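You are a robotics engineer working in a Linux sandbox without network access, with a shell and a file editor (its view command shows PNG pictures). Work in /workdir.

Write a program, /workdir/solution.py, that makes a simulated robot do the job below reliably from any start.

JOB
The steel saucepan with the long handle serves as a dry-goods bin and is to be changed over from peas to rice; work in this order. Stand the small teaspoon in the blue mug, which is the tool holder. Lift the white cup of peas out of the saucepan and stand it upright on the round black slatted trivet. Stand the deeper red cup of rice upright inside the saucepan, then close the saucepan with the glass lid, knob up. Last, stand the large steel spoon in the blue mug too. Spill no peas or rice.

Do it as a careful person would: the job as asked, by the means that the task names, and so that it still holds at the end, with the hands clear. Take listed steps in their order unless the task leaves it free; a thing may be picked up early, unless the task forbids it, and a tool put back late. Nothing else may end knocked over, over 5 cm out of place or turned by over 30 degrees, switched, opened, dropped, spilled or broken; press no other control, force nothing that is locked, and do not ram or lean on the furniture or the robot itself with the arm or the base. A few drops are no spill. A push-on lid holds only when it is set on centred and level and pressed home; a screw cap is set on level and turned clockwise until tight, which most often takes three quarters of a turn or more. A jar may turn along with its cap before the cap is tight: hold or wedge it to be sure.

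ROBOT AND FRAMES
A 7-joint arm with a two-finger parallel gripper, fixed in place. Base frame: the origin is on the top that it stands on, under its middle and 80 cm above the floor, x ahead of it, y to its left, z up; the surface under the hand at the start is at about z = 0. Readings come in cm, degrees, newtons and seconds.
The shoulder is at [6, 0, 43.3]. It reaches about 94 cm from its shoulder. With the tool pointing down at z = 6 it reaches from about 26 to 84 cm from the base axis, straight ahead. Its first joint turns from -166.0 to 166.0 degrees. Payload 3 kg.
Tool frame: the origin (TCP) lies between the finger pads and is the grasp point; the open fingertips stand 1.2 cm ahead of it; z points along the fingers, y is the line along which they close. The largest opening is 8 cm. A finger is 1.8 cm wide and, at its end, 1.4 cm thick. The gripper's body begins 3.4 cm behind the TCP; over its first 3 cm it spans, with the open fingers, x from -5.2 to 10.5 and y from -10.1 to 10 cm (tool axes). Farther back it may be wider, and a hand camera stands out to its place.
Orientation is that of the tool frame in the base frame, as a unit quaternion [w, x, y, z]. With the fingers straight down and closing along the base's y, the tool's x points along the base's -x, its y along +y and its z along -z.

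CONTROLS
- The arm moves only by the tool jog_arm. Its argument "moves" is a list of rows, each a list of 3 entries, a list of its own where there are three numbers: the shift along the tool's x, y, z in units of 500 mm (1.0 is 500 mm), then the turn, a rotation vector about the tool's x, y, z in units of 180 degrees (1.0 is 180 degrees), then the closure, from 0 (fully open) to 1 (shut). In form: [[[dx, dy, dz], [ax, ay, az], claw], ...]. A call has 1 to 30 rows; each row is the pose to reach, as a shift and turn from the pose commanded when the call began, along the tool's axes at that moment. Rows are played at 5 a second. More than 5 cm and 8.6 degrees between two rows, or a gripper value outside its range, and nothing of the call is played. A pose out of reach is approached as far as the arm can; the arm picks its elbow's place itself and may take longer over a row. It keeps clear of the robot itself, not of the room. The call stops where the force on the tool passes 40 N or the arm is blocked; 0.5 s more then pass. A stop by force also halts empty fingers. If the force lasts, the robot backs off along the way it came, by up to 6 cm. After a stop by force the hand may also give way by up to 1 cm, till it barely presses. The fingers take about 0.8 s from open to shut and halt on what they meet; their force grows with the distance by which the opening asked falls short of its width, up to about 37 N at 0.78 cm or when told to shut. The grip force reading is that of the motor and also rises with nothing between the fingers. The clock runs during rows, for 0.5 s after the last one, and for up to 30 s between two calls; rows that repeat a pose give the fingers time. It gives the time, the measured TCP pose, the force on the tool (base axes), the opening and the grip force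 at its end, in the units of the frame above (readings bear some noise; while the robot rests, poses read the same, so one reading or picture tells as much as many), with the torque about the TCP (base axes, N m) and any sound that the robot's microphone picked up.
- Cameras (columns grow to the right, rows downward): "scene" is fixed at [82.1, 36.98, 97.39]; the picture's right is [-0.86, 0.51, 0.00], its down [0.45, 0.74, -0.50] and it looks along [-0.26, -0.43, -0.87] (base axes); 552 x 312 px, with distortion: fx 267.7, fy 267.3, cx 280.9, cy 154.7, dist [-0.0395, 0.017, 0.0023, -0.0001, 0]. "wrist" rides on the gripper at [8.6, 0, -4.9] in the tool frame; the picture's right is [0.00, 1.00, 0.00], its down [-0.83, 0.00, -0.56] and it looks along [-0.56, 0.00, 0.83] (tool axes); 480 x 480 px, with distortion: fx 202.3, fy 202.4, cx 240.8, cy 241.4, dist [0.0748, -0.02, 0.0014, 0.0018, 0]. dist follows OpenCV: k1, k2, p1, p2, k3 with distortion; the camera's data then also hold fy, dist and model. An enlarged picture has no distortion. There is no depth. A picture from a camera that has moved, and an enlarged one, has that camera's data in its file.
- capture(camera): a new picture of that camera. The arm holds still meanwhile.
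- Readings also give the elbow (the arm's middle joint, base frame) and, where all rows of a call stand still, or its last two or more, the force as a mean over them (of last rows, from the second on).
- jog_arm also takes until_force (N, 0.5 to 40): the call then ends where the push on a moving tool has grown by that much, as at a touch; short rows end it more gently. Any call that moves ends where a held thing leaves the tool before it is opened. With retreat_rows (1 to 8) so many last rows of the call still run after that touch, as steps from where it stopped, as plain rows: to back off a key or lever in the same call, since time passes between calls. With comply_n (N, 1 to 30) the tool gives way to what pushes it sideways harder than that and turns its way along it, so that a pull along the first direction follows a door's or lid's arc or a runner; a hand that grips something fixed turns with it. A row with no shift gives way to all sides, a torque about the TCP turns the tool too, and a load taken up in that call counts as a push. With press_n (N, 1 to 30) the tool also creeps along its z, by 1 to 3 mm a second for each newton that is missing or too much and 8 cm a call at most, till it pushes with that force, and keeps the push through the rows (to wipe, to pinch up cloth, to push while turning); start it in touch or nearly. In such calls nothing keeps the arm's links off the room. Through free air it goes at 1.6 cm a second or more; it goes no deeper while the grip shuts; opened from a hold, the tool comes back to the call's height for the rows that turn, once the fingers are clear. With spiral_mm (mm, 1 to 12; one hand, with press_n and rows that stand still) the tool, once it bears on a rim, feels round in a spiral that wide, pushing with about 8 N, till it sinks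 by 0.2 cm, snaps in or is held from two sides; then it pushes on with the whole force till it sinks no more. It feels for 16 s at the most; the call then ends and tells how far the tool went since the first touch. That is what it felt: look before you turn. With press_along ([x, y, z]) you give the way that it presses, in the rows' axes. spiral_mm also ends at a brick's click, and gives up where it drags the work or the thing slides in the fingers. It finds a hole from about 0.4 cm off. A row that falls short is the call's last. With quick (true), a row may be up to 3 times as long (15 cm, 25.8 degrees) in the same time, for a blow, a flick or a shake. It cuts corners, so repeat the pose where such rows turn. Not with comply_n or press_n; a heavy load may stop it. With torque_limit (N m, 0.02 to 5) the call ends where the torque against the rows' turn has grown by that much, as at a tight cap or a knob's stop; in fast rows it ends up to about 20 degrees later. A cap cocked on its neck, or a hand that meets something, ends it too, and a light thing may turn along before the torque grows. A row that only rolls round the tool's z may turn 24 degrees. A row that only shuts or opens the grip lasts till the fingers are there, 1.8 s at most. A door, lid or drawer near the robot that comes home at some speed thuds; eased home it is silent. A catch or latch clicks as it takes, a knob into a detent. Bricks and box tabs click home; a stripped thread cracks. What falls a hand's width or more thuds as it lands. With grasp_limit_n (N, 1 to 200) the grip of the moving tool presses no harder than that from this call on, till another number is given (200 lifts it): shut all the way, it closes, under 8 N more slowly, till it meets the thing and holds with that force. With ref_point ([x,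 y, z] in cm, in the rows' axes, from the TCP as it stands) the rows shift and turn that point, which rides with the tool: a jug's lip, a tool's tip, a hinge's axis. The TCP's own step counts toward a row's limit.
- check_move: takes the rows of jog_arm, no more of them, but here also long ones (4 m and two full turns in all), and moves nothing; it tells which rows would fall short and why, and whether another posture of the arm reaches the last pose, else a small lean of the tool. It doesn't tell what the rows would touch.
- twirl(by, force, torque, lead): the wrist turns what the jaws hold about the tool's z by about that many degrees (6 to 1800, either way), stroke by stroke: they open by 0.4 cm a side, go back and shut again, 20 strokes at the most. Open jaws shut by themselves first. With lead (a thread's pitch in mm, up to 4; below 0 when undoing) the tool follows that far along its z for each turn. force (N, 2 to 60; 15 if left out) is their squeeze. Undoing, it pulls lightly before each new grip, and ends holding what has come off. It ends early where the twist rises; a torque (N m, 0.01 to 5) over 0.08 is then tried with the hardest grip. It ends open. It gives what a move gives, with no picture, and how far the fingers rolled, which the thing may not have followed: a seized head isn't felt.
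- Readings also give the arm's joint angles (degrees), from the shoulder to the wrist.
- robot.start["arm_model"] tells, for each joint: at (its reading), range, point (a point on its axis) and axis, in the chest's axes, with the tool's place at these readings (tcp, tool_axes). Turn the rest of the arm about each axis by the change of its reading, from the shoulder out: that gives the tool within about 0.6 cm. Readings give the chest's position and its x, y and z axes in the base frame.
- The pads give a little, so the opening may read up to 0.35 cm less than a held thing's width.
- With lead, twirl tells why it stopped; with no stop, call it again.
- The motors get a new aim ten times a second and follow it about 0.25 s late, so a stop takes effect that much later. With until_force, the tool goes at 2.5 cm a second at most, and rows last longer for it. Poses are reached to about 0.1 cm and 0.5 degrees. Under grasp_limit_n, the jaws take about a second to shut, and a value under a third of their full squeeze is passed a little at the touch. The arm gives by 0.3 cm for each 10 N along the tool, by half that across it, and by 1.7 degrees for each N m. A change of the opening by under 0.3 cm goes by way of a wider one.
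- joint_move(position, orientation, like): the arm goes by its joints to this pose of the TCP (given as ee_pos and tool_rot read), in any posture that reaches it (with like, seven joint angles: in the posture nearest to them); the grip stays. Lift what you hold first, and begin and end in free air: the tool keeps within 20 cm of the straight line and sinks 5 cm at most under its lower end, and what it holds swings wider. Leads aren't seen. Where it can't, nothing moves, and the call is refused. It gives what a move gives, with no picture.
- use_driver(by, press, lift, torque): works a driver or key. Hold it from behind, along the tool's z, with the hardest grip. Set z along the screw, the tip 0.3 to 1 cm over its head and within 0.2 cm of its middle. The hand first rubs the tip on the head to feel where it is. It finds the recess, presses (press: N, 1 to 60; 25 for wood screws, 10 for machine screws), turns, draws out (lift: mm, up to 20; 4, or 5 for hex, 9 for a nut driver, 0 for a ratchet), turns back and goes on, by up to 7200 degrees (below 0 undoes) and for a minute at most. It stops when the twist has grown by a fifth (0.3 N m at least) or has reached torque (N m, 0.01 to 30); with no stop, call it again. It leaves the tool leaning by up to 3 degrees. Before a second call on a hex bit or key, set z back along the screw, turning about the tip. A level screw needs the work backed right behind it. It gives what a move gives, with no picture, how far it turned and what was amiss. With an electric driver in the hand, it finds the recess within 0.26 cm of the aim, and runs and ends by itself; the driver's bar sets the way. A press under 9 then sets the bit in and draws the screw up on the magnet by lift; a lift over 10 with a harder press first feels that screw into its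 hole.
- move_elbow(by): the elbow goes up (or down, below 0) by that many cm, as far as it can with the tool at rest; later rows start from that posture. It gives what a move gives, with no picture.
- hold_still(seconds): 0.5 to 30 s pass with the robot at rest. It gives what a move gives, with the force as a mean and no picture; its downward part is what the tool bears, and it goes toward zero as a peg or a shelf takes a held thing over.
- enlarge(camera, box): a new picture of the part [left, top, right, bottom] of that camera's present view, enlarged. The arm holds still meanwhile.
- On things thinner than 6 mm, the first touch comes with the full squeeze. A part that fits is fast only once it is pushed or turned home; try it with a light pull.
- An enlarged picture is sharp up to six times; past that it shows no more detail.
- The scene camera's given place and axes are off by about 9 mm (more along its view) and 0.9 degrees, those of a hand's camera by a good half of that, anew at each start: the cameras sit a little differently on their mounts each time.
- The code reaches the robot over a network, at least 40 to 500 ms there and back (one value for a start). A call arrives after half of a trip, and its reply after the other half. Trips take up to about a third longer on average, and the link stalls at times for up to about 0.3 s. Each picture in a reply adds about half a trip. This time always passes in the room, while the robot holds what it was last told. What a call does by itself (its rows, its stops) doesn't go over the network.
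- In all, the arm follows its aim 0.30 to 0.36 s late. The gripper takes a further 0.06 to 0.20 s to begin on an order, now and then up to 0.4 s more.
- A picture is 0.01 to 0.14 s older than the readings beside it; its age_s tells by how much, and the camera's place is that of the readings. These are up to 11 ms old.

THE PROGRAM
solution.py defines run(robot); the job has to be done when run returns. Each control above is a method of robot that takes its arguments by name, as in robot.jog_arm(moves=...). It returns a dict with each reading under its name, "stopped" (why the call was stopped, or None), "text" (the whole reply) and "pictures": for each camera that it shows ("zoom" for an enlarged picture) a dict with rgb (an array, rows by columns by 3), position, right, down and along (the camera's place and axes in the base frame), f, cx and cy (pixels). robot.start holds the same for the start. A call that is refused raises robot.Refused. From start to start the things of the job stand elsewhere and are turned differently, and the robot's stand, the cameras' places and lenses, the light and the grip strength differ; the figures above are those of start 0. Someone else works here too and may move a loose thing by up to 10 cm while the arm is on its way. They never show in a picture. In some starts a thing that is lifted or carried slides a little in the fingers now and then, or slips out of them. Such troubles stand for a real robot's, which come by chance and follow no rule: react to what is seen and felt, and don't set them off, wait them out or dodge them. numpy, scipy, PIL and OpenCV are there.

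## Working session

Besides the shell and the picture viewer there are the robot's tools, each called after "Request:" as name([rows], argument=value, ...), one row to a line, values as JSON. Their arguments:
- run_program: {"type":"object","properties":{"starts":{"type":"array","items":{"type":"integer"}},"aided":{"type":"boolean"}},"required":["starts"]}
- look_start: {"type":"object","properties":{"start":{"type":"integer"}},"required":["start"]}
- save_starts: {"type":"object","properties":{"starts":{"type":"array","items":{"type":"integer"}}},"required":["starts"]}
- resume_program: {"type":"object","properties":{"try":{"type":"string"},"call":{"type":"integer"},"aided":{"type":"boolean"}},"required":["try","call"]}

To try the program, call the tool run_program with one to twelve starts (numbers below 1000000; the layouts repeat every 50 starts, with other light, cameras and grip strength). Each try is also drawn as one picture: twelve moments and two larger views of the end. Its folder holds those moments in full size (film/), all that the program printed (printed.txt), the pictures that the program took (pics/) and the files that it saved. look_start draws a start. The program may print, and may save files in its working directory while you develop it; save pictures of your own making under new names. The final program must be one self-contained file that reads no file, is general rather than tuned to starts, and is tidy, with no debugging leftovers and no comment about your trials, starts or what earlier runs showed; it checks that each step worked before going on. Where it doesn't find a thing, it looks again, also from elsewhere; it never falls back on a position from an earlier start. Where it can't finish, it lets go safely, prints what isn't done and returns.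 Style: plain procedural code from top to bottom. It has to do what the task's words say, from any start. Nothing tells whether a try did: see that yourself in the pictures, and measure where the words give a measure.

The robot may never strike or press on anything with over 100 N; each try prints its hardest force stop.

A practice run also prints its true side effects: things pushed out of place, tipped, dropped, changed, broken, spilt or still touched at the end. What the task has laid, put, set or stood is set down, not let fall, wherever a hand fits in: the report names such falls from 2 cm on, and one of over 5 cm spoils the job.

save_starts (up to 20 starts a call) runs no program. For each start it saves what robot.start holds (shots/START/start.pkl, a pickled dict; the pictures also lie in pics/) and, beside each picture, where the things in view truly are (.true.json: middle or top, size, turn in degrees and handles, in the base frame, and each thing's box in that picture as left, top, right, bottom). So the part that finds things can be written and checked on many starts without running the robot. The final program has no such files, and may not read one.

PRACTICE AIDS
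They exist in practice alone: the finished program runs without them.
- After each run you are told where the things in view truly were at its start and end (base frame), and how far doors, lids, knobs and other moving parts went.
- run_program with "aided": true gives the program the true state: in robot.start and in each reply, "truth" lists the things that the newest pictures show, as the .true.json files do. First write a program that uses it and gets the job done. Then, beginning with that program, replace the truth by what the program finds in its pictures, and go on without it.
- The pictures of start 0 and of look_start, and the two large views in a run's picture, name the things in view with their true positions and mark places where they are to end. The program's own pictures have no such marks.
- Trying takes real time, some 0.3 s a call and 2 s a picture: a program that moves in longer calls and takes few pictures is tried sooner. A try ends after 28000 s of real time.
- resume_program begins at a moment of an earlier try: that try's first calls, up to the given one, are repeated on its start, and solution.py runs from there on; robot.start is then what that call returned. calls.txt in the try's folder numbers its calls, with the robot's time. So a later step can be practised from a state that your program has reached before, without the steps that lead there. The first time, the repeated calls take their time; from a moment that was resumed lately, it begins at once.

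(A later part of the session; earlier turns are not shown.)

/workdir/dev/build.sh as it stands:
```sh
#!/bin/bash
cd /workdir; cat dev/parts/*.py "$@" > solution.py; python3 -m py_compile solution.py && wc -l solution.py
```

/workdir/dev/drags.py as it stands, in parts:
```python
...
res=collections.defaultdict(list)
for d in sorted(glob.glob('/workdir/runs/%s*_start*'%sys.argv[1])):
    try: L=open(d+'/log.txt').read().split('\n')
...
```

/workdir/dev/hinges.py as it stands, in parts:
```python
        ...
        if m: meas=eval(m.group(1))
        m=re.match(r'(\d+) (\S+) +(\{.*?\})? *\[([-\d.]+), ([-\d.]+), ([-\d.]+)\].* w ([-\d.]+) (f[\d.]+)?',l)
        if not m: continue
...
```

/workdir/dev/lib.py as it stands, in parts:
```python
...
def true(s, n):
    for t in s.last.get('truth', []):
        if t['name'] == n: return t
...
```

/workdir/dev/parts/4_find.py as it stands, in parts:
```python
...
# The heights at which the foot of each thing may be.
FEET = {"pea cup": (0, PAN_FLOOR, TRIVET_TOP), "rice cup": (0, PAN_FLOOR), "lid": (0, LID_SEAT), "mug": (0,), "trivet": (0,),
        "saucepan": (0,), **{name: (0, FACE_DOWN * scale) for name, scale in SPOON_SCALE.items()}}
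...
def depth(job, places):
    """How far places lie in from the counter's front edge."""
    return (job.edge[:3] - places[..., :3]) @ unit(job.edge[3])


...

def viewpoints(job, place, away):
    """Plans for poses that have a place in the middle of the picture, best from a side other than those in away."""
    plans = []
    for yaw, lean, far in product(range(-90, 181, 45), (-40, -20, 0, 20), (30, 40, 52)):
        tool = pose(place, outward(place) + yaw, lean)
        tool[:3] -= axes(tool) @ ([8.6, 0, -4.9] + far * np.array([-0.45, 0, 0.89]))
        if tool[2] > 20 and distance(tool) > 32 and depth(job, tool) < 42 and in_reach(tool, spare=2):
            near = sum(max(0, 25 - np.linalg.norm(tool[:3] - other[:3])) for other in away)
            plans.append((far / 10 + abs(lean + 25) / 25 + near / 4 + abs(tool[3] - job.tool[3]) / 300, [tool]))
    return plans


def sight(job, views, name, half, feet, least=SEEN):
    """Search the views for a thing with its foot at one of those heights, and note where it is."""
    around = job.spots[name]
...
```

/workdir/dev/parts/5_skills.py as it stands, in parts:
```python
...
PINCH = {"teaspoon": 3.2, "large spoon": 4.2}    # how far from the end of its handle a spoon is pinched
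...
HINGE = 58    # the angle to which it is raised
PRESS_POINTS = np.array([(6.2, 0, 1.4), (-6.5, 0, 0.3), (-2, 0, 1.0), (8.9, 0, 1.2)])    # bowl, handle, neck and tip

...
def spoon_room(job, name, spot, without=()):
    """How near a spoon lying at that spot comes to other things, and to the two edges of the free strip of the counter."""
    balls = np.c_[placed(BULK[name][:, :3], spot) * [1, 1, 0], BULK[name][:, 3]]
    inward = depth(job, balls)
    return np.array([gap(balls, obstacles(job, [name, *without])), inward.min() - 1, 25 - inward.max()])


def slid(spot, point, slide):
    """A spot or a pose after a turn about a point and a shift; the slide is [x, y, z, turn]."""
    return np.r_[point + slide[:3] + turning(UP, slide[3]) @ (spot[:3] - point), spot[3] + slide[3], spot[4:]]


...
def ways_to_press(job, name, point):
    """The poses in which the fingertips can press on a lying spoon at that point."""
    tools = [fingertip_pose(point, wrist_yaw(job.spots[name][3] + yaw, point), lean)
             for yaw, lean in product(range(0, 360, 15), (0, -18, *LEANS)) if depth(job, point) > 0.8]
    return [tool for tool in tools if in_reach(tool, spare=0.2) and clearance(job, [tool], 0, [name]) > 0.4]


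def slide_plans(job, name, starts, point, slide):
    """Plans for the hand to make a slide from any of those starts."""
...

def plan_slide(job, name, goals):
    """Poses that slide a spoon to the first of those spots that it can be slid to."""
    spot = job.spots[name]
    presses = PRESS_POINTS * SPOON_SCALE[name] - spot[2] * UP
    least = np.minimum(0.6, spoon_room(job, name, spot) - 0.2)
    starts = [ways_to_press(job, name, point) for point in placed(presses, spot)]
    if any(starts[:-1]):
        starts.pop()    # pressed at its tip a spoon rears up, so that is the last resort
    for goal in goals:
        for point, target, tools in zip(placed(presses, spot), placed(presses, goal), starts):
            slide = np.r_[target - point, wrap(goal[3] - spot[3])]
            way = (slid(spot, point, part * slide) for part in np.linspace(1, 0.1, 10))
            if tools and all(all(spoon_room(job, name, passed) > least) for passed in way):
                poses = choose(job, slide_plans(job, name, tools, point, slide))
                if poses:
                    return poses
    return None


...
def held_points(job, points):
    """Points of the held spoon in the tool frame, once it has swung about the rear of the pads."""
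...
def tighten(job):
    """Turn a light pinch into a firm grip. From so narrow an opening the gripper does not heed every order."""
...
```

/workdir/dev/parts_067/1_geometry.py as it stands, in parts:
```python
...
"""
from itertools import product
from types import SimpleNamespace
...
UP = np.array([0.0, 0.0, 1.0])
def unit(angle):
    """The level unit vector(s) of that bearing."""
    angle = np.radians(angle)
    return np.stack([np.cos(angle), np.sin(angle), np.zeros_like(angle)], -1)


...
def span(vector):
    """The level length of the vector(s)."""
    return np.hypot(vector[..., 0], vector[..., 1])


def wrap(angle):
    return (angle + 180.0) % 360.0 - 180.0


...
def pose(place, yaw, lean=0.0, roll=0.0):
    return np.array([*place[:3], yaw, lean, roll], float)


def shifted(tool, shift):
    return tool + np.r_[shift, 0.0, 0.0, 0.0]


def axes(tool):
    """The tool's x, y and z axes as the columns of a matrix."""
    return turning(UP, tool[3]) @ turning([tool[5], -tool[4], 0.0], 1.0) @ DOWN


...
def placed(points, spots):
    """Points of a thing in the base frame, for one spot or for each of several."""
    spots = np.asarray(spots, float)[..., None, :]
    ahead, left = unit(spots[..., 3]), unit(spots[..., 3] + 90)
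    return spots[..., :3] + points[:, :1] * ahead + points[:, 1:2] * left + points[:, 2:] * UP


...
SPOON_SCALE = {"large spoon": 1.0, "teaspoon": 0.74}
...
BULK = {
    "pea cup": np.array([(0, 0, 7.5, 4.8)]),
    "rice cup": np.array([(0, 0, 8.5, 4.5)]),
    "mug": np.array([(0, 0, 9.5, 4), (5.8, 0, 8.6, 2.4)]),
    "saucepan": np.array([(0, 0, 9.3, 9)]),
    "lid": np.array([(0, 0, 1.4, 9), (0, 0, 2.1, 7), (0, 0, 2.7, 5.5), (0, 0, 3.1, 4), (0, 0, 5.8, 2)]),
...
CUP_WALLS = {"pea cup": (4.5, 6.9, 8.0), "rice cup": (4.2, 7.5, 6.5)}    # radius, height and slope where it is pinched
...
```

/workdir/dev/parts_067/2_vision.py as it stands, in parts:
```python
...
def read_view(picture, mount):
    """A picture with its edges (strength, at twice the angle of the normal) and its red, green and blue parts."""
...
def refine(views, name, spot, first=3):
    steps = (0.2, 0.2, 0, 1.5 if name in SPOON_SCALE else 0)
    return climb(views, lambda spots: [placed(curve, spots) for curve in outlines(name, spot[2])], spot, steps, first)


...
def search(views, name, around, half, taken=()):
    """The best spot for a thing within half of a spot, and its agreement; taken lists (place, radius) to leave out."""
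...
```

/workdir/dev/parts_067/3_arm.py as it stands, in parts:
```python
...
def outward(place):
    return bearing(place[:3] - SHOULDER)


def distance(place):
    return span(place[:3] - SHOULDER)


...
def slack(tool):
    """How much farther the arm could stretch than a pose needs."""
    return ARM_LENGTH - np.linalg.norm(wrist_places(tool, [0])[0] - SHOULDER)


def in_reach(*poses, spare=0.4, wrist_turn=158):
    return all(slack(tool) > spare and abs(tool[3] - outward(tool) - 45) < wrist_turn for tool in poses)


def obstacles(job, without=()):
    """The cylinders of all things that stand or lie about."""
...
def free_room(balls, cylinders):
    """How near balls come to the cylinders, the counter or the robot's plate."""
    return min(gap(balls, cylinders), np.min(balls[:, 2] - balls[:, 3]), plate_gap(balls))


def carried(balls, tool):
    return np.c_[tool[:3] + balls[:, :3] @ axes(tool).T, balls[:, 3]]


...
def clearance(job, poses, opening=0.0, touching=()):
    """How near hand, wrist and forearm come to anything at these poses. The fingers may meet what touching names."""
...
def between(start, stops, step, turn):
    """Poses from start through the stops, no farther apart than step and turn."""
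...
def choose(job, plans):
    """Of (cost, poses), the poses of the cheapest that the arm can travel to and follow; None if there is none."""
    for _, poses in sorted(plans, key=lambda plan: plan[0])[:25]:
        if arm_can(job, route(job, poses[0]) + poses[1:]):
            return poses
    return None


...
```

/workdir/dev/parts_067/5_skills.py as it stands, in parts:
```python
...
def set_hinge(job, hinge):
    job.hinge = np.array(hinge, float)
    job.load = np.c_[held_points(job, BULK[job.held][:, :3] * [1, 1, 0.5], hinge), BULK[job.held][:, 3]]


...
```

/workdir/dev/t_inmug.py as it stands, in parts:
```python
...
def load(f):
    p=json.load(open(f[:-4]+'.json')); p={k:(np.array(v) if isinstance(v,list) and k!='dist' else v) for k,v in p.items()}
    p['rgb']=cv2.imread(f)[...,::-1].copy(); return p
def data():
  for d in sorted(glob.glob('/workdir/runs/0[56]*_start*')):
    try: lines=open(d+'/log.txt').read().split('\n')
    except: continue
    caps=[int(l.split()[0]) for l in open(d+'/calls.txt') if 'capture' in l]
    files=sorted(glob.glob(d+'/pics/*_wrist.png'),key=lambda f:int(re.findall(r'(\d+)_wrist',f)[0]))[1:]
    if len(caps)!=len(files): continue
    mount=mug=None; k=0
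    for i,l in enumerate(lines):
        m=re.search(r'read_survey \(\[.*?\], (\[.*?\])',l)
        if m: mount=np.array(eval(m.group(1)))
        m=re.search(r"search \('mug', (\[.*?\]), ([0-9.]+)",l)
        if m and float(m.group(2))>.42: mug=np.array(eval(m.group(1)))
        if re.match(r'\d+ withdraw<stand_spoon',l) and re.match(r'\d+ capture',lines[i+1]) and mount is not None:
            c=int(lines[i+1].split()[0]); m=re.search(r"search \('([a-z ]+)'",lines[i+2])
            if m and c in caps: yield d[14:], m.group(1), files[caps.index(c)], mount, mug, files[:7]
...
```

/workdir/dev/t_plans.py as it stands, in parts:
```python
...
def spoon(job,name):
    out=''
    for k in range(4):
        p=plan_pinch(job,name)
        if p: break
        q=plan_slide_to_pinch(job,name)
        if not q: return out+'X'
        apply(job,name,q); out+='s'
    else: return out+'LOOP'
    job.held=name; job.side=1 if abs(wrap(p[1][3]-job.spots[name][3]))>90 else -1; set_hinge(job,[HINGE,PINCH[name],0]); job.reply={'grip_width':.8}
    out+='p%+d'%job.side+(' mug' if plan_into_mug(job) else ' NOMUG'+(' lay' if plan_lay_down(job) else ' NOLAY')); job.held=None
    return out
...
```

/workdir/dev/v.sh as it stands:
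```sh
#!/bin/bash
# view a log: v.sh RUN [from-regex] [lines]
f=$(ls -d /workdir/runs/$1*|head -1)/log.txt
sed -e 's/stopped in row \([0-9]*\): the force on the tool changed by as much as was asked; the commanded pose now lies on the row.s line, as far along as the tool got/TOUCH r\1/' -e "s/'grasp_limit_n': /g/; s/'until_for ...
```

```bash
cd /workdir; cat > /tmp/e.py <<'E'
import sys; sys.path.insert(0,'dev'); from ed import *
sub(G,'from itertools import product','from itertools import product, tee')
sub(S,'''PRESS_POINTS = np.array([(6.2, 0, 1.4), (-6.5, 0, 0.3), (-2, 0, 1.0), (8.9, 0, 1.2)])    # bowl, handle, neck and tip''',
'''PRESS_POINTS = np.array([(6.2, 0, 1.4), (-6.5, 0, 0.3), (8.9, 0, 1.2)])    # bowl, handle and tip, the surest first''')
fn(S,'plan_slide','''
def plan_slide(job, name, goals):
    """Poses that slide a spoon to the first of those spots that it can be slid to."""
    spot = job.spots[name]
    least = np.minimum(0.6, spoon_room(job, name, spot) - 0.2)
    for press, untried in zip(PRESS_POINTS[:, None] * SPOON_SCALE[name] - spot[2] * UP, tee(goals, len(PRESS_POINTS))):
        point = placed(press, spot)[0]
        starts = ways_to_press(job, name, point)
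        for goal in untried if starts else ():
            slide = np.r_[placed(press, goal)[0] - point, wrap(goal[3] - spot[3])]
            way = (slid(spot, point, part * slide) for part in np.linspace(1, 0.1, 10))
            if all(all(spoon_room(job, name, passed) > least) for passed in way):
                poses = choose(job, slide_plans(job, name, starts, point, slide))
                if poses:
                    return poses
    return None
''')
fn(A,'route','''
def load_room(job, poses):
    """How near what the hand holds comes to anything at these poses."""
    return free_room(np.vstack([carried(job.load, tool) for tool in poses]), obstacles(job)) if job.held else np.inf


def route(job, goal):
    """The lowest way up, across and down to a pose on which the hand and what it holds stay clear."""
    lowest = max(job.tool[2], goal[2])
    for height in np.arange(lowest, max(lowest, 40) + 1, 3):
        first, last = (shifted(tool, (height - tool[2]) * UP) for tool in (job.tool, goal))
        stops = [first] + between(first, [last], 15, 30)
        stops = [shifted(tool, min(0, slack(tool) - 1) * unit(outward(tool))) for tool in stops]
        across = stops[:1] + between(stops[0], stops[1:], 3, 12)
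        if min(clearance(job, across, 8), load_room(job, across)) > 2:
            break
    return stops + [goal]
''')
fn(F,'viewpoints','''
def viewpoints(job, place, away):
    """Plans for poses that have a place in the middle of the picture, best from a side other than those in away."""
    tilts = [job.grasp[0][4:]] if job.held in CUP_WALLS else [(lean, 0) for lean in (-40, -20, 0, 20)]
    plans = []
    for yaw, (lean, roll), far in product(range(-90, 181, 45), tilts, (30, 40, 52)):
        tool = pose(place, outward(place) + yaw, lean, roll)
        tool[:3] -= axes(tool) @ ([8.6, 0, -4.9] + far * np.array([-0.45, 0, 0.89]))
        if (tool[2] > 20 and distance(tool) > 32 and depth(job, tool) < 42 and in_reach(tool, spare=2)
                and min(clearance(job, [tool], 8), load_room(job, [tool])) > 2):
            near = sum(max(0, 25 - np.linalg.norm(tool[:3] - other[:3])) for other in away)
            plans.append((far / 10 + abs(lean + 25) / 25 + near / 4 + abs(tool[3] - job.tool[3]) / 300, [tool]))
    return plans
''')
sub('dev/t_plans.py',"set_hinge(job,[HINGE,PINCH[name],0]); ","job.load=np.c_[held_points(job, BULK[name][:, :3] * [1, 1, 0.5]), BULK[name][:, 3]]; ")
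E
python3 /tmp/e.py; cat dev/t_strokes.py; (OMP_NUM_THREADS=1 python3 dev/t_plans.py $(seq 0 2 39) > /tmp/p0.txt 2>&1 & OMP_NUM_THREADS=1 python3 dev/t_plans.py $(seq 1 2 39) > /tmp/p1.txt 2>&1; wait); sort -n /tmp/p0.txt /tmp/p1.txt
```

```text
import sys,time; sys.path.insert(0,'/workdir/dev')
from offline import *
def apply(job,name,p):
    _,a,b=p; s=job.spots[name]; turn=b[3]-a[3]
    job.spots[name]=np.r_[(b[:3]+turning(UP,turn)@(s[:3]-a[:3]))[:2],0,s[3]+turn]; job.tool=shifted(b,HOVER)
def walk(job,verbose=True):
    out=''
    for k in range(40):
        if plan_knob_grasp(job): return True,k,out
        p=plan_stroke(job)
        if not p: return False,k,out+'X %s'%job.spots['lid'][:2]
        for i in range(6):
            q=plan_slide_to_wait(job,p[0])
            if q is None: return False,k,out+'NOSLIDE %s %s'%(job.spots['large spoon'].round(),p[0].round())
            apply(job,'large spoon',q); out+='s'
            if apart(job.spots['large spoon'],p[0])<1.5: break
        lid=job.spots['lid']; sp=swing_spots(lid,p[0][3],outward(lid)+job.stroke[0],p[1])
        job.spots['lid']=np.r_[job.stroke[5],0]; job.spots['large spoon']=sp[-1]
        out+='%+d[%.1f %.0f] '%(p[1],distance(job.spots['lid']),depth(job,job.spots['lid']))
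    return False,k,out
if __name__=='__main__':
  for n in map(int,sys.argv[1:]):
    job=make(n); after_cups(job); d=distance(job.spots['lid']); t=time.time()
    ok,k,out=walk(job); print(n,'%.1f'%d,out,'|',ok,k,round(time.time()-t),'s',flush=True)
0 sp-1 mug | ok | ok | ok | p+1 mug 1
1 p-1 mug | ok | ok | ok | p-1 mug 1
2 p-1 mug | ok | ok | w0 NODRAG | sp-1 mug 1
3 p-1 mug | ok | ok | d(9.2) ok | p-1 mug 1
4 sp-1 mug | ok | ok | w8 ok | p-1 mug 25
5 sp-1 mug | ok | ok | w14 ok | p-1 mug 35
6 p-1 mug | ok | ok | d(4.0) ok | sp-1 mug 1
7 sp+1 mug | ok | ok | w7 ok | p-1 mug 20
8 p+1 mug | ok | ok | d(8.8) ok | p-1 mug 1
9 p-1 mug | ok | ok | ok | sp+1 mug 1
10 sp+1 mug | ok | ok | d(9.9) ok | sp-1 mug 2
11 p-1 mug | ok | ok | ok | sp-1 mug 1
12 sp-1 mug | ok | ok | w11 ok | p-1 mug 32
13 p-1 mug | ok | ok | d(12.7) ok | p-1 mug 1
14 p-1 mug | ok | ok | w13 ok | p-1 mug 25
15 sp-1 mug | ok | ok | ok | p-1 mug 1
16 p-1 mug | ok | ok | d(1.6) ok | sp-1 mug 1
17 p-1 mug | ok | ok | ok | sp-1 mug 1
18 p-1 mug | ok | ok | w8 ok | p-1 mug 19
19 sp-1 mug | ok | ok | w10 ok | p-1 mug 26
20 p-1 mug | ok | ok | ok | p-1 mug 0
21 p-1 mug | ok | ok | d(5.3) ok | p-1 mug 1
22 sp+1 mug | ok | ok | w9 ok | p-1 mug 27
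23 p-1 mug | ok | ok | d(10.3) ok | sp-1 mug 1
24 p-1 mug | ok | ok | ok | sp-1 mug 1
25 p-1 mug | ok | ok | w9 ok | p-1 mug 20
26 p-1 mug | ok | ok | ok | p-1 mug 0
27 sp-1 mug | ok | ok | w16 ok | sp-1 mug 34
28 sp-1 mug | ok | ok | w19 ok | sp-1 mug 42
29 p+1 mug | ok | ok | d(8.3) ok | sp-1 mug 1
30 p-1 mug | ok | ok | d(16.3) ok | sp-1 mug 1
31 p-1 mug | ok | ok | w13 ok | p-1 mug 43
32 p-1 mug | ok | ok | w11 ok | p-1 mug 37
33 p-1 mug | ok | ok | w13 ok | p-1 mug 42
34 p-1 mug | ok | ok | d(9.1) ok | p+1 mug 1
35 p-1 mug | ok | ok | d(7.6) ok | sp-1 mug 1
36 sp-1 mug | ok | ok | w7 ok | p-1 mug 21
37 sp-1 mug | ok | ok | w19 d(0.9) ok | sp-1 mug 41
38 p-1 mug | ok | ok | d(15.3) ok | p-1 mug 1
39 p-1 mug | ok | ok | ok | p-1 mug 0
```

```bash
cd /workdir; dev/build.sh dev/log.py
```

```text
1370 solution.py
```

Request:
run_program(starts=[36,25,33,39,21,9], aided=true)

```text
start 36: the program ran to its end; ended at 929 s after 410 calls; force stops 0; side effects: none; picture: runs/068_start36/film.png
truly, at the start (base frame, cm): teaspoon middle [75.7, 9.8, 0.7], turned -158.0 degrees; mug middle [85.0, -22.8, 4.8], turned -90.0 degrees; cup of peas middle [67.0, -19.0, 4.3], turned 180.0 degrees; trivet middle [26.8, 1.6, 0.9], turned -105.0 degrees; cup of rice middle [49.9, -24.4, 4.3], turned -20.0 degrees; saucepan middle [67.0, -27.4, 4.9], turned -90.0 degrees; saucepan lid middle [102.5, 2.8, 2.9], turned -96.0 degrees; spoon middle [55.9, 2.3, 0.9], turned -119.0 degrees
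truly, at the end (base frame, cm): teaspoon middle [82.4, -20.4, 7.3], turned -18.0 degrees; mug middle [85.0, -22.8, 4.8], turned -90.0 degrees; cup of peas middle [26.9, 1.5, 5.6], turned 150.0 degrees; trivet middle [26.8, 1.6, 0.9], turned -105.0 degrees; cup of rice middle [67.0, -18.9, 4.8], turned -6.0 degrees; saucepan middle [67.0, -27.4, 4.9], turned -90.0 degrees; saucepan lid middle [67.0, -19.1, 12.0], turned -64.0 degrees; spoon middle [82.6, -20.3, 9.5], turned -14.0 degrees; garlic bulb middle [98.0, -21.0, 4.4], turned -160.0 degrees; mortar middle [85.0, -38.0, 4.3], turned 180.0 degrees; carrot middle [108.0, -31.0, 3.4], turned -172.0 degrees; wooden board middle [108.0, -25.0, 0.9], turned -178.0 degrees; peeled quail egg middle [98.8, -43.3, 1.7], turned 0.0 degrees; steel bowl middle [75.0, -52.0, 4.3], turned 180.0 degrees; peeled quail egg middle [98.8, -46.8, 1.7], turned -17.0 degrees; peeled quail egg middle [103.2, -43.3, 1.7], turned -162.0 degrees
truly, parts that move: left burner knob turns from 0 (shut) to 160 (open) degrees: 0 at the start, 0 to 0 on the way, 0 at the end; right pot cupboard door turns from 0 (shut) to 108 (open) degrees: 0 at the start, 0 to 0 on the way, 0 at the end; left pot cupboard door turns from 0 (shut) to 108 (open) degrees: 0 at the start, 0 to 0 on the way, 0 at the end; top counter unit drawer slides from 0 (shut) to 475 (open) mm: 0 at the start, 0 to 0 on the way, 0 at the end; second counter unit drawer slides from 0 (shut) to 475 (open) mm: 0 at the start, 0 to 0 on the way, 0 at the end

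start 25: the program ran to its end; ended at 1350 s after 568 calls; force stops 0; side effects: none; picture: runs/068_start25/film.png
truly, at the start (base frame, cm): teaspoon middle [64.8, 53.9, 0.7], turned 61.0 degrees; mug middle [67.3, 36.1, 4.8], turned -134.0 degrees; cup of peas middle [53.7, 26.9, 4.3], turned -135.0 degrees; trivet middle [21.7, 29.2, 0.9], turned 33.0 degrees; cup of rice middle [38.2, 19.8, 4.3], turned -135.0 degrees; saucepan middle [59.6, 21.0, 4.9], turned -45.0 degrees; saucepan lid middle [76.4, 76.9, 2.9], turned 119.0 degrees; spoon middle [39.0, 42.4, 0.9], turned 140.0 degrees; quail egg middle [44.1, -16.2, 18.5], turned 14.0 degrees; quail egg middle [41.0, -16.7, 18.1], turned 13.0 degrees; quail egg middle [44.3, -20.5, 20.0], turned 70.0 degrees; aluminium pot middle [40.0, -18.7, 18.4], turned -135.0 degrees; quail egg middle [45.9, -19.1, 18.0], turned -6.0 degrees; quail egg middle [43.0, -18.8, 17.5], turned -105.0 degrees; quail egg middle [41.9, -21.1, 19.0], turned -66.0 degrees; quail egg middle [39.8, -19.5, 17.7], turned 74.0 degrees
truly, at the end (base frame, cm): teaspoon middle [66.1, 36.1, 7.4], turned 30.0 degrees; mug middle [67.3, 36.1, 4.8], turned -134.0 degrees; cup of peas middle [21.7, 29.3, 5.6], turned -135.0 degrees; trivet middle [21.7, 29.2, 0.9], turned 33.0 degrees; cup of rice middle [53.6, 26.9, 4.8], turned -137.0 degrees; saucepan middle [59.6, 21.0, 4.9], turned -45.0 degrees; saucepan lid middle [53.6, 26.8, 12.0], turned 139.0 degrees; spoon middle [66.6, 36.1, 9.5], turned 31.0 degrees; mortar middle [79.9, 26.2, 4.3], turned -135.0 degrees; garlic bulb middle [77.1, 47.4, 4.4], turned -115.0 degrees; carrot middle [91.2, 47.4, 3.4], turned -127.0 degrees; wooden board middle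 [87.0, 51.6, 0.9], turned -133.0 degrees; peeled quail egg middle [93.4, 32.2, 1.7], turned 45.0 degrees; steel bowl middle [82.7, 9.2, 4.3], turned -135.0 degrees; peeled quail egg middle [95.8, 29.8, 1.7], turned 28.0 degrees; peeled quail egg middle [96.5, 35.3, 1.7], turned -117.0 degrees
truly, parts that move: left burner knob turns from 0 (shut) to 160 (open) degrees: 0 at the start, 0 to 0 on the way, 0 at the end; left pot cupboard door turns from 0 (shut) to 108 (open) degrees: 0 at the start, 0 to 0 on the way, 0 at the end

start 33: the program ran to its end; ended at 1301 s after 605 calls; force stops 0; side effects: none; picture: runs/068_start33/film.png
truly, at the start (base frame, cm): teaspoon middle [63.2, 3.4, 0.7], turned 7.0 degrees; mug middle [79.0, -19.8, 4.8], turned -71.0 degrees; cup of peas middle [62.0, -19.0, 4.3], turned 180.0 degrees; trivet middle [30.6, 3.9, 0.9], turned 79.0 degrees; cup of rice middle [46.0, -13.0, 4.3], turned 180.0 degrees; saucepan middle [62.0, -27.3, 4.9], turned -90.0 degrees; saucepan lid middle [113.4, 2.0, 2.9], turned -151.0 degrees; spoon middle [68.1, -5.3, 0.9], turned 2.0 degrees; left burner knob middle [20.0, -18.9, 5.1], turned to 0.0 degrees (shut 0.0, open 160.0); aluminium pot middle [20.0, -41.5, 18.4], turned 180.0 degrees; quail egg middle [19.4, -41.9, 17.7], turned 29.0 degrees; quail egg middle [19.6, -44.6, 19.0], turned -111.0 degrees; skimmer middle [11.3, -38.5, 24.2], turned 149.0 degrees
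truly, at the end (base frame, cm): teaspoon middle [75.7, -17.4, 7.4], turned -14.0 degrees; mug middle [79.0, -19.8, 4.8], turned -71.0 degrees; cup of peas middle [30.5, 3.8, 5.6], turned -45.0 degrees; trivet middle [30.6, 3.9, 0.9], turned 79.0 degrees; cup of rice middle [62.0, -19.0, 4.8], turned 45.0 degrees; saucepan middle [62.0, -27.3, 4.9], turned -90.0 degrees; saucepan lid middle [61.9, -19.1, 12.0], turned -120.0 degrees; spoon middle [75.9, -17.5, 9.7], turned -15.0 degrees; garlic bulb middle [93.0, -21.0, 4.4], turned -160.0 degrees; mortar middle [80.0, -38.0, 4.3], turned 180.0 degrees; carrot middle [103.0, -31.0, 3.4], turned -172.0 degrees; wooden board middle [103.0, -25.0, 0.9], turned -178.0 degrees; peeled quail egg middle [93.8, -43.3, 1.7], turned 0.0 degrees; steel bowl middle [70.0, -52.0, 4.3], turned 180.0 degrees; peeled quail egg middle [93.8, -46.8, 1.7], turned -17.0 degrees; peeled quail egg middle [98.2, -43.3, 1.7], turned -162.0 degrees
truly, parts that move: left burner knob turns from 0 (shut) to 160 (open) degrees: 0 at the start, 0 to 0 on the way, 0 at the end; right pot cupboard door turns from 0 (shut) to 108 (open) degrees: 0 at the start, 0 to 0 on the way, 0 at the end; top counter unit drawer slides from 0 (shut) to 475 (open) mm: 0 at the start, 0 to 0 on the way, 0 at the end; left pot cupboard door turns from 0 (shut) to 108 (open) degrees: 0 at the start, 0 to 0 on the way, 0 at the end

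start 39: the program ran to its end; ended at 430 s after 219 calls; force stops 0; side effects: none; picture: runs/068_start39/film.png
truly, at the start (base frame, cm): teaspoon middle [70.1, 11.6, 0.7], turned 2.0 degrees; mug middle [79.3, -24.1, 4.8], turned -84.0 degrees; cup of peas middle [62.0, -19.0, 4.3], turned 180.0 degrees; trivet middle [26.5, -0.6, 0.9], turned -39.0 degrees; cup of rice middle [44.7, -21.7, 4.3], turned -80.0 degrees; saucepan middle [62.0, -27.3, 4.9], turned -90.0 degrees; saucepan lid middle [91.5, 3.0, 2.9], turned 144.0 degrees; spoon middle [52.8, 2.9, 0.9], turned -72.0 degrees
truly, at the end (base frame, cm): teaspoon middle [76.5, -21.6, 7.4], turned -18.0 degrees; mug middle [79.3, -24.1, 4.8], turned -84.0 degrees; cup of peas middle [26.7, -0.6, 5.6], turned 135.0 degrees; trivet middle [26.5, -0.6, 0.9], turned -39.0 degrees; cup of rice middle [61.9, -19.1, 4.8], turned -69.0 degrees; saucepan middle [62.0, -27.3, 4.9], turned -90.0 degrees; saucepan lid middle [62.1, -19.1, 12.0], turned 143.0 degrees; spoon middle [76.6, -22.2, 9.4], turned -18.0 degrees; mortar middle [80.0, -38.0, 4.3], turned 180.0 degrees; garlic bulb middle [93.0, -21.0, 4.4], turned -160.0 degrees; carrot middle [103.0, -31.0, 3.4], turned -172.0 degrees; peeled quail egg middle [93.8, -43.3, 1.7], turned 0.0 degrees; wooden board middle [103.0, -25.0, 0.9], turned -178.0 degrees; steel bowl middle [70.0, -52.0, 4.3], turned 180.0 degrees; peeled quail egg middle [93.8, -46.8, 1.7], turned -17.0 degrees; peeled quail egg middle [98.2, -43.3, 1.7], turned -162.0 degrees
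truly, parts that move: right pot cupboard door turns from 0 (shut) to 108 (open) degrees: 0 at the start, 0 to 0 on the way, 0 at the end; left burner knob turns from 0 (shut) to 160 (open) degrees: 0 at the start, 0 to 0 on the way, 0 at the end; top counter unit drawer slides from 0 (shut) to 475 (open) mm: 0 at the start, 0 to 0 on the way, 0 at the end; left pot cupboard door turns from 0 (shut) to 108 (open) degrees: 0 at the start, 0 to 0 on the way, 0 at the end
Trouble: the large spoon slipped out of the fingers.
Trouble: the hand finds no way to the large spoon.

start 21: the program ran to its end; ended at 419 s after 226 calls; force stops 0; side effects: none; picture: runs/068_start21/film.png
truly, at the start (base frame, cm): teaspoon middle [69.0, 3.0, 0.7], turned 180.0 degrees; mug middle [72.3, -16.6, 4.8], turned 98.0 degrees; cup of peas middle [57.0, -19.0, 4.3], turned 180.0 degrees; trivet middle [34.9, 3.7, 0.9], turned 96.0 degrees; cup of rice middle [40.4, -16.1, 4.3], turned -43.0 degrees; saucepan middle [57.0, -27.3, 4.9], turned -90.0 degrees; saucepan lid middle [93.8, 3.6, 2.9], turned 144.0 degrees; spoon middle [64.3, 9.8, 0.9], turned 176.0 degrees; aluminium pot middle [15.0, -41.5, 18.4], turned 180.0 degrees; quail egg middle [16.8, -45.9, 20.0], turned 25.0 degrees; left burner knob middle [15.0, -18.9, 5.1], turned to 0.0 degrees (shut 0.0, open 160.0); skimmer middle [6.3, -38.5, 24.2], turned 149.0 degrees; quail egg middle [12.8, -46.3, 20.3], turned -171.0 degrees
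truly, at the end (base frame, cm): teaspoon middle [70.9, -18.0, 6.7], turned -10.0 degrees; mug middle [72.3, -16.6, 4.8], turned 98.0 degrees; cup of peas middle [34.7, 3.8, 5.6], turned -151.0 degrees; trivet middle [34.9, 3.7, 0.9], turned 96.0 degrees; cup of rice middle [57.0, -19.0, 4.8], turned -28.0 degrees; saucepan middle [57.0, -27.3, 4.9], turned -90.0 degrees; saucepan lid middle [56.8, -19.1, 12.0], turned 143.0 degrees; spoon middle [70.3, -17.1, 8.8], turned -16.0 degrees; garlic bulb middle [88.0, -21.0, 4.4], turned -160.0 degrees; mortar middle [75.0, -38.0, 4.3], turned 180.0 degrees; carrot middle [98.0, -31.0, 3.4], turned -172.0 degrees; wooden board middle [98.0, -25.0, 0.9], turned -178.0 degrees; peeled quail egg middle [88.8, -43.3, 1.7], turned 0.0 degrees; steel bowl middle [65.0, -52.0, 4.3], turned 180.0 degrees; peeled quail egg middle [88.8, -46.8, 1.7], turned -17.0 degrees; peeled quail egg middle [93.2, -43.3, 1.7], turned -162.0 degrees
truly, parts that move: left burner knob turns from 0 (shut) to 160 (open) degrees: 0 at the start, 0 to 0 on the way, 0 at the end; left pot cupboard door turns from 0 (shut) to 108 (open) degrees: 0 at the start, 0 to 0 on the way, 0 at the end; right pot cupboard door turns from 0 (shut) to 108 (open) degrees: 0 at the start, 0 to 0 on the way, 0 at the end; top counter unit drawer slides from 0 (shut) to 475 (open) mm: 0 at the start, 0 to 0 on the way, 0 at the end
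Trouble: the teaspoon slipped out of the fingers.
Trouble: the large spoon does not go down onto the mug's floor.

start 9: the program ran to its end; ended at 460 s after 234 calls; force stops 0; side effects: none; picture: runs/068_start9/film.png
truly, at the start (base frame, cm): teaspoon middle [69.3, 5.9, 0.7], turned 62.0 degrees; mug middle [75.0, -22.8, 4.8], turned -90.0 degrees; cup of peas middle [57.0, -19.0, 4.3], turned 180.0 degrees; trivet middle [40.0, 3.0, 0.9], turned 180.0 degrees; cup of rice middle [39.3, -18.4, 4.3], turned -130.0 degrees; saucepan middle [57.0, -27.3, 4.9], turned -90.0 degrees; saucepan lid middle [89.3, 1.6, 2.9], turned -174.0 degrees; spoon middle [55.2, 2.9, 0.9], turned 78.0 degrees
truly, at the end (base frame, cm): teaspoon middle [72.6, -20.4, 7.2], turned -19.0 degrees; mug middle [75.0, -22.8, 4.8], turned -90.0 degrees; cup of peas middle [40.1, 3.0, 5.6], turned 180.0 degrees; trivet middle [40.0, 3.0, 0.9], turned 180.0 degrees; cup of rice middle [56.8, -19.0, 4.8], turned -113.0 degrees; saucepan middle [57.0, -27.3, 4.9], turned -90.0 degrees; saucepan lid middle [57.1, -19.1, 12.0], turned -174.0 degrees; spoon middle [72.4, -20.2, 9.5], turned -17.0 degrees; garlic bulb middle [88.0, -21.0, 4.4], turned -160.0 degrees; mortar middle [75.0, -38.0, 4.3], turned 180.0 degrees; carrot middle [98.0, -31.0, 3.4], turned -172.0 degrees; wooden board middle [98.0, -25.0, 0.9], turned -178.0 degrees; peeled quail egg middle [88.8, -43.3, 1.7], turned 0.0 degrees; peeled quail egg middle [88.8, -46.8, 1.7], turned -17.0 degrees; peeled quail egg middle [93.2, -43.3, 1.7], turned -162.0 degrees; steel bowl middle [65.0, -52.0, 4.3], turned 180.0 degrees
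truly, parts that move: right pot cupboard door turns from 0 (shut) to 108 (open) degrees: 0 at the start, 0 to 0 on the way, 0 at the end; left pot cupboard door turns from 0 (shut) to 108 (open) degrees: 0 at the start, 0 to 0 on the way, 0 at the end; left burner knob turns from 0 (shut) to 160 (open) degrees: 0 at the start, 0 to 0 on the way, 0 at the end
Trouble: the lid slipped out of the fingers.
Trouble: the hand finds no way to the lid.
```

```bash
cd /workdir; cat > dev/around.sh <<'E'
#!/bin/bash
# around.sh RUN regex before after [width]
/workdir/dev/v.sh $1 read_survey 5000 600 | grep -v -E 'check \[|move_elbow$' | sed -E 's/\(the readings.*measured one//; s/; the commanded pose is now the measured one//; s/stopped in row [0-9]*: //; s/ [0-9.]*s$//; s/ F \[[^]]*\]//' | grep -E -B$3 -A$4 "$2" | cut -c1-${5:-190}
E
chmod +x dev/around.sh; dev/around.sh 068_start39 'left the tool' 6 26; echo; dev/around.sh 068_start9 'left the tool' 3 22
```

```text
149 touch<pinch_lightly {u2} [51.26,7.76,1.25] w 2.4 TOUCH r12 
150 pinch_lightly<take_spoon [51.27,7.76,1.28] w 1.15 f1.7 spoon([52.8,2.9,0.9],-72.0,2)
151 pinch_lightly<take_spoon [51.27,7.76,1.28] w 2.13 spoon([52.9,2.9,0.9],-72.0,0)
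152 pinch_lightly<take_spoon [51.27,7.76,1.28] w 1.15 f1.2 
153 pinch_lightly<take_spoon [51.27,7.76,1.27] w 2.16 
154 pinch_lightly<take_spoon [51.27,7.76,1.27] w 1.11 f3.2 
155 take_spoon<stand_spoon [51.31,7.76,12.78] w 1.04 the held thing left the tool spoon([52.1,5.3,0.9],-72.0,4)
156 back_off [51.33,7.87,18.74] w 1.04 
157 back_off {g200} [51.31,7.88,24.8] w 8.02 
 * plan_pinch [[51.2,7.8,1.2,-72.2,0.0,0.0]]
 * plan_pinch [[51.2,7.8,1.2,-72.2,0.0,0.0]]
160 travel<line_up [51.24,7.79,10.94] w 8.02 
 * search ('large spoon',[52.11,5.25,0.0,287.25],0.64)
 * search ('large spoon',[52.44,4.28,1.86,287.82],0.47)
 * plan_pinch None
164 travel<look_around_for [53.51,-7.34,29.73] w 8.02 
 * search ('large spoon',[52.11,5.21,0.0,287.43],0.49)
 * search ('large spoon',[52.09,5.23,1.86,288.57],0.46)
167 back_off [53.5,-7.33,35.67] w 8.02 
168 back_off {g200} [53.51,-7.32,35.65] w 8.02 
 * plan_pinch None
 * plan_slide [[54.0,-0.7,2.6,-72.6,0.0,0.0],[54.4,-4.7,2.6,-72.6,0.0,0.0]]
 * plan_slide_to_pinch [[54.0,-0.7,2.6,-72.6,0.0,0.0],[54.4,-4.7,2.6,-72.6,0.0,0.0]]
170 travel<line_up [54.08,-0.68,12.74] w 8.02 
 * search ('large spoon',[52.13,5.18,0.0,287.62],0.65)
 * search ('large spoon',[52.24,4.86,1.86,286.86],0.55)
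 * plan_slide [[54.0,-0.7,2.6,-72.4,0.0,0.0],[54.5,-4.7,2.6,-72.4,0.0,0.0]]
 * plan_slide_to_pinch [[54.0,-0.7,2.6,-72.4,0.0,0.0],[54.5,-4.7,2.6,-72.4,0.0,0.0]]
174 travel<line_up [53.98,-0.74,12.55] w 8.02 
175 drag<take_spoon {g200} [54.04,-0.68,12.55] w 0.01 f25.9 
176 lower<drag {u5} [53.86,-0.8,4.1] w 0.01 f26.2 
 * search ('large spoon',[52.11,5.18,0.0,287.25],0.49)
178 touch<drag {u2} [54.02,-0.64,2.1] w 0.01 f26.0 TOUCH r16 spoon([52.1,5.3,0.9],-72.0,1)
```

```bash
cd /workdir; dev/around.sh 068_start21 'tighten|left the tool' 2 3; echo; dev/around.sh 068_start21 'touch<lower_into' 2 2
```

```text
33 pinch_lightly<take_spoon [72.74,2.91,1.27] w 1.85 
34 pinch_lightly<take_spoon [72.74,2.92,1.27] w 0.82 f3.5 
35 take_spoon<stand_spoon [72.74,2.93,5.98] w 0.73 the held thing left the tool teaspoon([69.1,3.0,0.7],-180.0,5)
36 back_off [72.73,2.91,11.98] w 0.73 
37 back_off {g200} [72.78,2.88,18.05] w 7.99 
 * plan_pinch [[72.7,2.9,1.2,180.4,0.0,0.0]]
--
58 pinch_lightly<take_spoon [72.84,2.94,1.23] w 0.82 f3.8 
59 take_spoon<stand_spoon [72.82,2.91,10.58] w 0.83 f4.1 teaspoon([70.8,2.8,5.9],-179.0,59)
60 grip<tighten {g10} [72.82,2.91,10.58] w 0.74 f22.3 
61 grip<tighten {g200} [72.82,2.91,10.58] w 0.74 f22.0 
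62 take_spoon<stand_spoon [72.86,2.84,12.62] w 0.74 f22.2 teaspoon([70.9,2.8,7.9],-179.0,59)
 * plan_into_mug [[69.5,-17.5,23.7,164.6,-41.0,0.0],[69.5,-17.5,11.5,164.6,-41.0,0.0],[69.5,-17.5,10.0,164.6,-41.0,0.0]]
64 travel<line_up [69.38,-17.43,23.68] w 0.74 f21.6 teaspoon([71.2,-18.0,19.2],-16.0,104)
--
198 pinch_lightly<take_spoon [69.5,9.44,1.25] w 1.16 f2.2 
199 take_spoon<stand_spoon [69.49,9.4,13.74] w 1.16 f2.2 spoon([66.6,9.5,7.9],177.0,58)
200 grip<tighten {g10} [69.49,9.4,13.73] w 1.09 f12.3 
201 grip<tighten {g200} [69.49,9.4,13.73] w 1.08 f27.9 
202 take_spoon<stand_spoon [69.48,9.42,15.66] w 1.08 f27.5 spoon([66.6,9.6,9.8],177.0,58)
 * plan_into_mug [[70.6,-17.8,32.5,164.6,-41.9,0.0],[70.6,-17.8,15.3,164.6,-41.9,0.0],[70.6,-17.8,13.8,164.6,-41.9,0.0]]
204 travel<line_up [70.85,-17.87,32.51] w 1.08 f27.9 spoon([73.4,-18.6,26.5],-15.0,109)

68 travel<line_up [69.38,-17.41,23.67] w 0.74 f22.3 
69 stand_spoon [69.45,-17.48,23.65] w 0.74 f21.8 
70 touch<lower_into_mug {u2} [69.44,-17.43,15.8] w 0.74 f21.2 teaspoon([71.3,-18.0,11.3],-16.0,104)
71 touch<lower_into_mug {u2} [69.4,-17.5,12.06] w 0.74 f22.1 TOUCH r12 teaspoon([71.2,-18.0,7.6],-16.0,103)
 * search ('mug',[72.48,-18.36,0.0,96.0],0.8)
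73 release<stand_spoon {g200} [69.4,-17.51,12.06] w 2.95 teaspoon([70.1,-17.7,7.3],-16.0,113)
--
208 travel<line_up [70.74,-17.88,32.49] w 1.08 f27.5 
209 stand_spoon [70.82,-17.81,32.45] w 1.08 f27.6 
210 touch<lower_into_mug {u2} [70.8,-17.85,24.62] w 1.08 f27.2 TOUCH r20 spoon([73.4,-18.6,18.6],-16.0,108)
211 lower_into_mug<stand_spoon [70.71,-17.96,32.4] w 1.08 f27.7 spoon([73.3,-18.7,26.4],-16.0,108)
 * plan_into_mug [[71.0,-17.3,32.5,164.6,-41.9,0.0],[71.0,-17.3,15.3,164.6,-41.9,0.0],[71.0,-17.3,13.8,164.6,-41.9,0.0]]
--
217 travel<line_up [71.15,-17.25,32.5] w 1.08 f27.7 
218 stand_spoon [71.14,-17.24,32.5] w 1.08 f27.3 
219 touch<lower_into_mug {u2} [71.16,-17.17,24.8] w 1.07 f27.5 spoon([73.4,-17.8,18.8],-16.0,105)
220 touch<lower_into_mug {u2} [71.09,-17.22,17.14] w 1.07 f26.8 spoon([73.3,-17.8,11.2],-16.0,105)
221 touch<lower_into_mug {u2} [71.17,-17.2,15.94] w 1.07 f27.3 TOUCH r6 spoon([73.4,-17.8,10.0],-17.0,105)
 * search ('mug',[72.53,-18.36,0.0,96.0],0.77)
223 release<stand_spoon {g200} [71.16,-17.2,15.96] w 3.05 spoon([72.0,-17.5,9.6],-17.0,113)
```

```bash
cd /workdir; dev/around.sh 068_start9 'grip<take .*w [34]' 1 16 | head -60
```

```text
 * search ('lid',[87.31,-0.75,0.0,0.0],0.47)
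165 grip<take {g200} [87.21,-0.59,5.14] w 4.01 
166 take<close_saucepan [87.16,-0.56,7.06] w 4.01 saucepanlid([87.3,-0.5,4.9],-174.0,0)
 * plan_set_down [[56.9,-19.0,14.1,179.5,-12.0,0.0]]
168 travel<line_up [57.02,-19.35,19.05] w 4.01 saucepanlid([57.2,-19.3,16.8],-174.0,1)
 * search ('saucepan',[56.79,-19.08,0.0,0.0],0.45)
 * plan_set_down [[56.7,-19.1,14.1,179.5,-12.0,0.0]]
172 travel<line_up [56.75,-19.02,19.16] w 4.01 saucepanlid([56.9,-19.0,17.0],-174.0,0)
173 lower<set_down {u5} [56.64,-19.04,15.49] w 4.01 saucepanlid([56.8,-19.0,13.3],-174.0,0)
 * search ('saucepan',[56.31,-18.86,0.0,0.0],0.28)
175 touch<set_down {u4} [56.92,-19.11,14.19] w 4.01 TOUCH r12 saucepanlid([57.1,-19.1,12.0],-174.0,0)
176 release<set_down {g200} [56.98,-19.03,14.19] w 7.0 
177 withdraw<set_down [56.89,-19.05,18.24] w 7.0 
178 withdraw<set_down [56.91,-19.14,26.11] w 7.99 
 * search ('lid',[56.94,-19.13,9.1,0.0],0.63)
 * plan_pinch None
 * plan_slide [[56.4,9.1,2.6,78.3,0.0,0.0],[60.4,9.3,2.6,78.3,0.0,0.0]]
 * plan_slide_to_pinch [[56.4,9.1,2.6,78.3,0.0,0.0],[60.4,9.3,2.6,78.3,0.0,0.0]]
```

```bash
cd /workdir; dev/around.sh 068_start9 'plan_knob_grasp' 0 5 | head -60
```

```text
 * plan_knob_grasp [[89.2,1.7,5.0,181.2,-22.0,0.0]]
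 * plan_knob_grasp [[89.2,1.7,5.0,181.2,-22.0,0.0]]
117 travel<line_up [81.04,1.33,41.79] w 7.97 
118 travel<line_up [89.3,1.63,15.05] w 7.97 
 * search ('lid',[89.19,1.52,0.0,0.0],0.72)
 * plan_knob_grasp [[89.2,1.5,5.0,181.0,-22.0,0.0]]
122 travel<line_up [89.14,1.57,14.98] w 7.97 
123 take<close_saucepan {g200} [89.14,1.59,14.97] w 6.98 
124 lower<take {u5} [89.19,1.43,5.08] w 6.98 saucepanlid([94.5,-0.7,2.9],-174.0,0)
 * search ('lid',[94.42,-0.75,0.0,0.0],0.45)
126 grip<take {g200} [89.19,1.45,5.06] w 0.01 
--
 * plan_knob_grasp [[89.2,1.5,5.0,181.0,-22.0,0.0]]
 * plan_knob_grasp [[89.2,1.5,5.0,181.0,-22.0,0.0]]
132 travel<line_up [89.23,1.53,15.21] w 8.0 
 * search ('lid',[94.39,-0.78,0.0,0.0],0.74)
 * plan_knob_grasp None
136 travel<look_around_for [79.02,-0.65,40.91] w 8.0 
 * search ('lid',[94.37,-0.65,0.0,0.0],0.81)
 * search ('lid',[92.32,-2.25,9.1,0.0],0.31)
139 back_off {g200} [79.03,-0.64,40.9] w 8.0 
 * plan_knob_grasp None
 * plan_lid_drag [[86.1,-0.6,2.6,179.6,-30.0,0.0],[78.7,-0.5,2.6,179.6,-30.0,0.0]]
141 travel<line_up [86.31,-0.55,13.19] w 8.0 
 * search ('lid',[94.37,-0.75,0.0,0.0],0.74)
 * plan_lid_drag [[86.1,-0.7,2.6,179.5,-30.0,0.0],[78.7,-0.6,2.6,179.5,-30.0,0.0]]
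145 travel<line_up [86.07,-0.72,12.47] w 8.0 
--
 * plan_knob_grasp [[87.3,-0.7,5.0,179.5,-12.0,0.0]]
 * plan_knob_grasp [[87.3,-0.7,5.0,179.5,-12.0,0.0]]
157 travel<line_up [87.29,-0.61,14.85] w 7.99 
 * search ('lid',[87.28,-0.72,0.0,0.0],0.71)
 * plan_knob_grasp [[87.3,-0.7,5.0,179.5,-12.0,0.0]]
161 travel<line_up [87.35,-0.67,14.94] w 7.99 
162 take<close_saucepan {g200} [87.23,-0.7,15.03] w 7.03 
163 lower<take {u5} [87.18,-0.56,5.1] w 7.03 
 * search ('lid',[87.31,-0.75,0.0,0.0],0.47)
165 grip<take {g200} [87.21,-0.59,5.14] w 4.01 
```

```bash
cd /workdir; cat > dev/t_moved.py <<'E'
from t_inmug import *
TN={'teaspoon':'teaspoon','large spoon':'spoon','mug':'mug','pea cup':'cupofpeas','rice cup':'cupofrice','lid':'saucepanlid','trivet':'trivet','saucepan':'saucepan'}
tot=0
for d in sorted(glob.glob('/workdir/runs/%s*_start*'%sys.argv[1])):
    try: lines=open(d+'/log.txt').read().split('\n')
    except: continue
    caps=[int(l.split()[0]) for l in open(d+'/calls.txt') if 'capture' in l]
    files=sorted(glob.glob(d+'/pics/*_wrist.png'),key=lambda f:int(re.findall(r'(\d+)_wrist',f)[0]))[1:]
    if len(caps)!=len(files): continue
    spot={}; true={}; seen_true={}; lastmove=''; cap=None
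    for i,l in enumerate(lines):
        m=re.search(r'read_survey \(\[.*?\], (\[.*?\])',l)
        if m: mount=np.array(eval(m.group(1)))
        for m in re.finditer(r' ([a-z]+)\((\[.*?\]),',l): true[m.group(1)]=np.array(eval(m.group(2)))
        m=re.match(r'(\d+) (\S+)',l)
        if m:
            if m.group(2)=='capture': cap=int(m.group(1))
            elif m.group(2) not in('check','move_elbow'): lastmove=m.group(2)
        m=re.search(r"search \('([a-z ]+)', (\[.*?\]), ([-0-9.]+)",l)
        if m:
            name,f,s=m.group(1),np.array(eval(m.group(2))),float(m.group(3))
            if re.match('lower<|touch<(stand_spoon|lower_into)|travel<make_stroke',lastmove) and name in spot:
                tot+=1
                moved=span(true[TN[name]]-seen_true[name]) if TN[name] in true and name in seen_true else -1
                if (span(f-spot[name])>1 and s>.36) or moved>1:
                    v=read_view(load(files[caps.index(cap)]),mount)
                    print(d[14:],cap,name,lastmove,'off %.1f'%span(f-spot[name]),'new',s,'old %.2f'%refine([v],name,spot[name])[1],'truly %.1f'%moved)
            elif s>.42 and (name not in spot or f[2]==0 or name not in SPOON_SCALE):
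                spot[name]=f
                if TN[name] in true: seen_true[name]=true[TN[name]]
print(tot)
E
cd dev; python3 t_moved.py 06
```

```text
061_start5 26 teaspoon lower<drag off 8.4 new 0.72 old 0.14 truly 8.3
063_start27 24 teaspoon lower<drag off 12.3 new 0.29 old 0.06 truly 8.3
064_start37 27 teaspoon lower<take_spoon off 8.5 new 0.38 old 0.38 truly 0.0
066_start29 47 mug touch<stand_spoon off 8.3 new 0.44 old 0.39 truly 0.0
066_start33 53 teaspoon lower<take_spoon off 13.2 new 0.38 old 0.25 truly 0.0
066_start33 375 large spoon travel<make_stroke off 5.8 new 0.57 old 0.08 truly 5.9
066_start36 25 teaspoon lower<take_spoon off 7.6 new 0.35 old 0.09 truly 7.8
066_start38 26 teaspoon lower<take_spoon off 9.7 new 0.65 old 0.12 truly 9.7
066_start39 27 teaspoon lower<take_spoon off 9.7 new 0.35 old 0.11 truly 9.6
066_start5 92 teaspoon lower<take_spoon off 4.7 new 0.4 old 0.44 truly 0.0
066_start5 172 mug touch<stand_spoon off 2.2 new 0.51 old 0.47 truly 0.0
067_start36 25 teaspoon lower<take_spoon off 9.7 new 0.65 old 0.09 truly 9.6
068_start25 129 large spoon travel<make_stroke off 9.8 new 0.47 old 0.13 truly 9.9
068_start39 145 large spoon lower<take_spoon off 11.8 new 0.37 old 0.43 truly 0.0
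068_start9 125 lid lower<take off 5.7 new 0.45 old 0.05 truly 5.7
557
```

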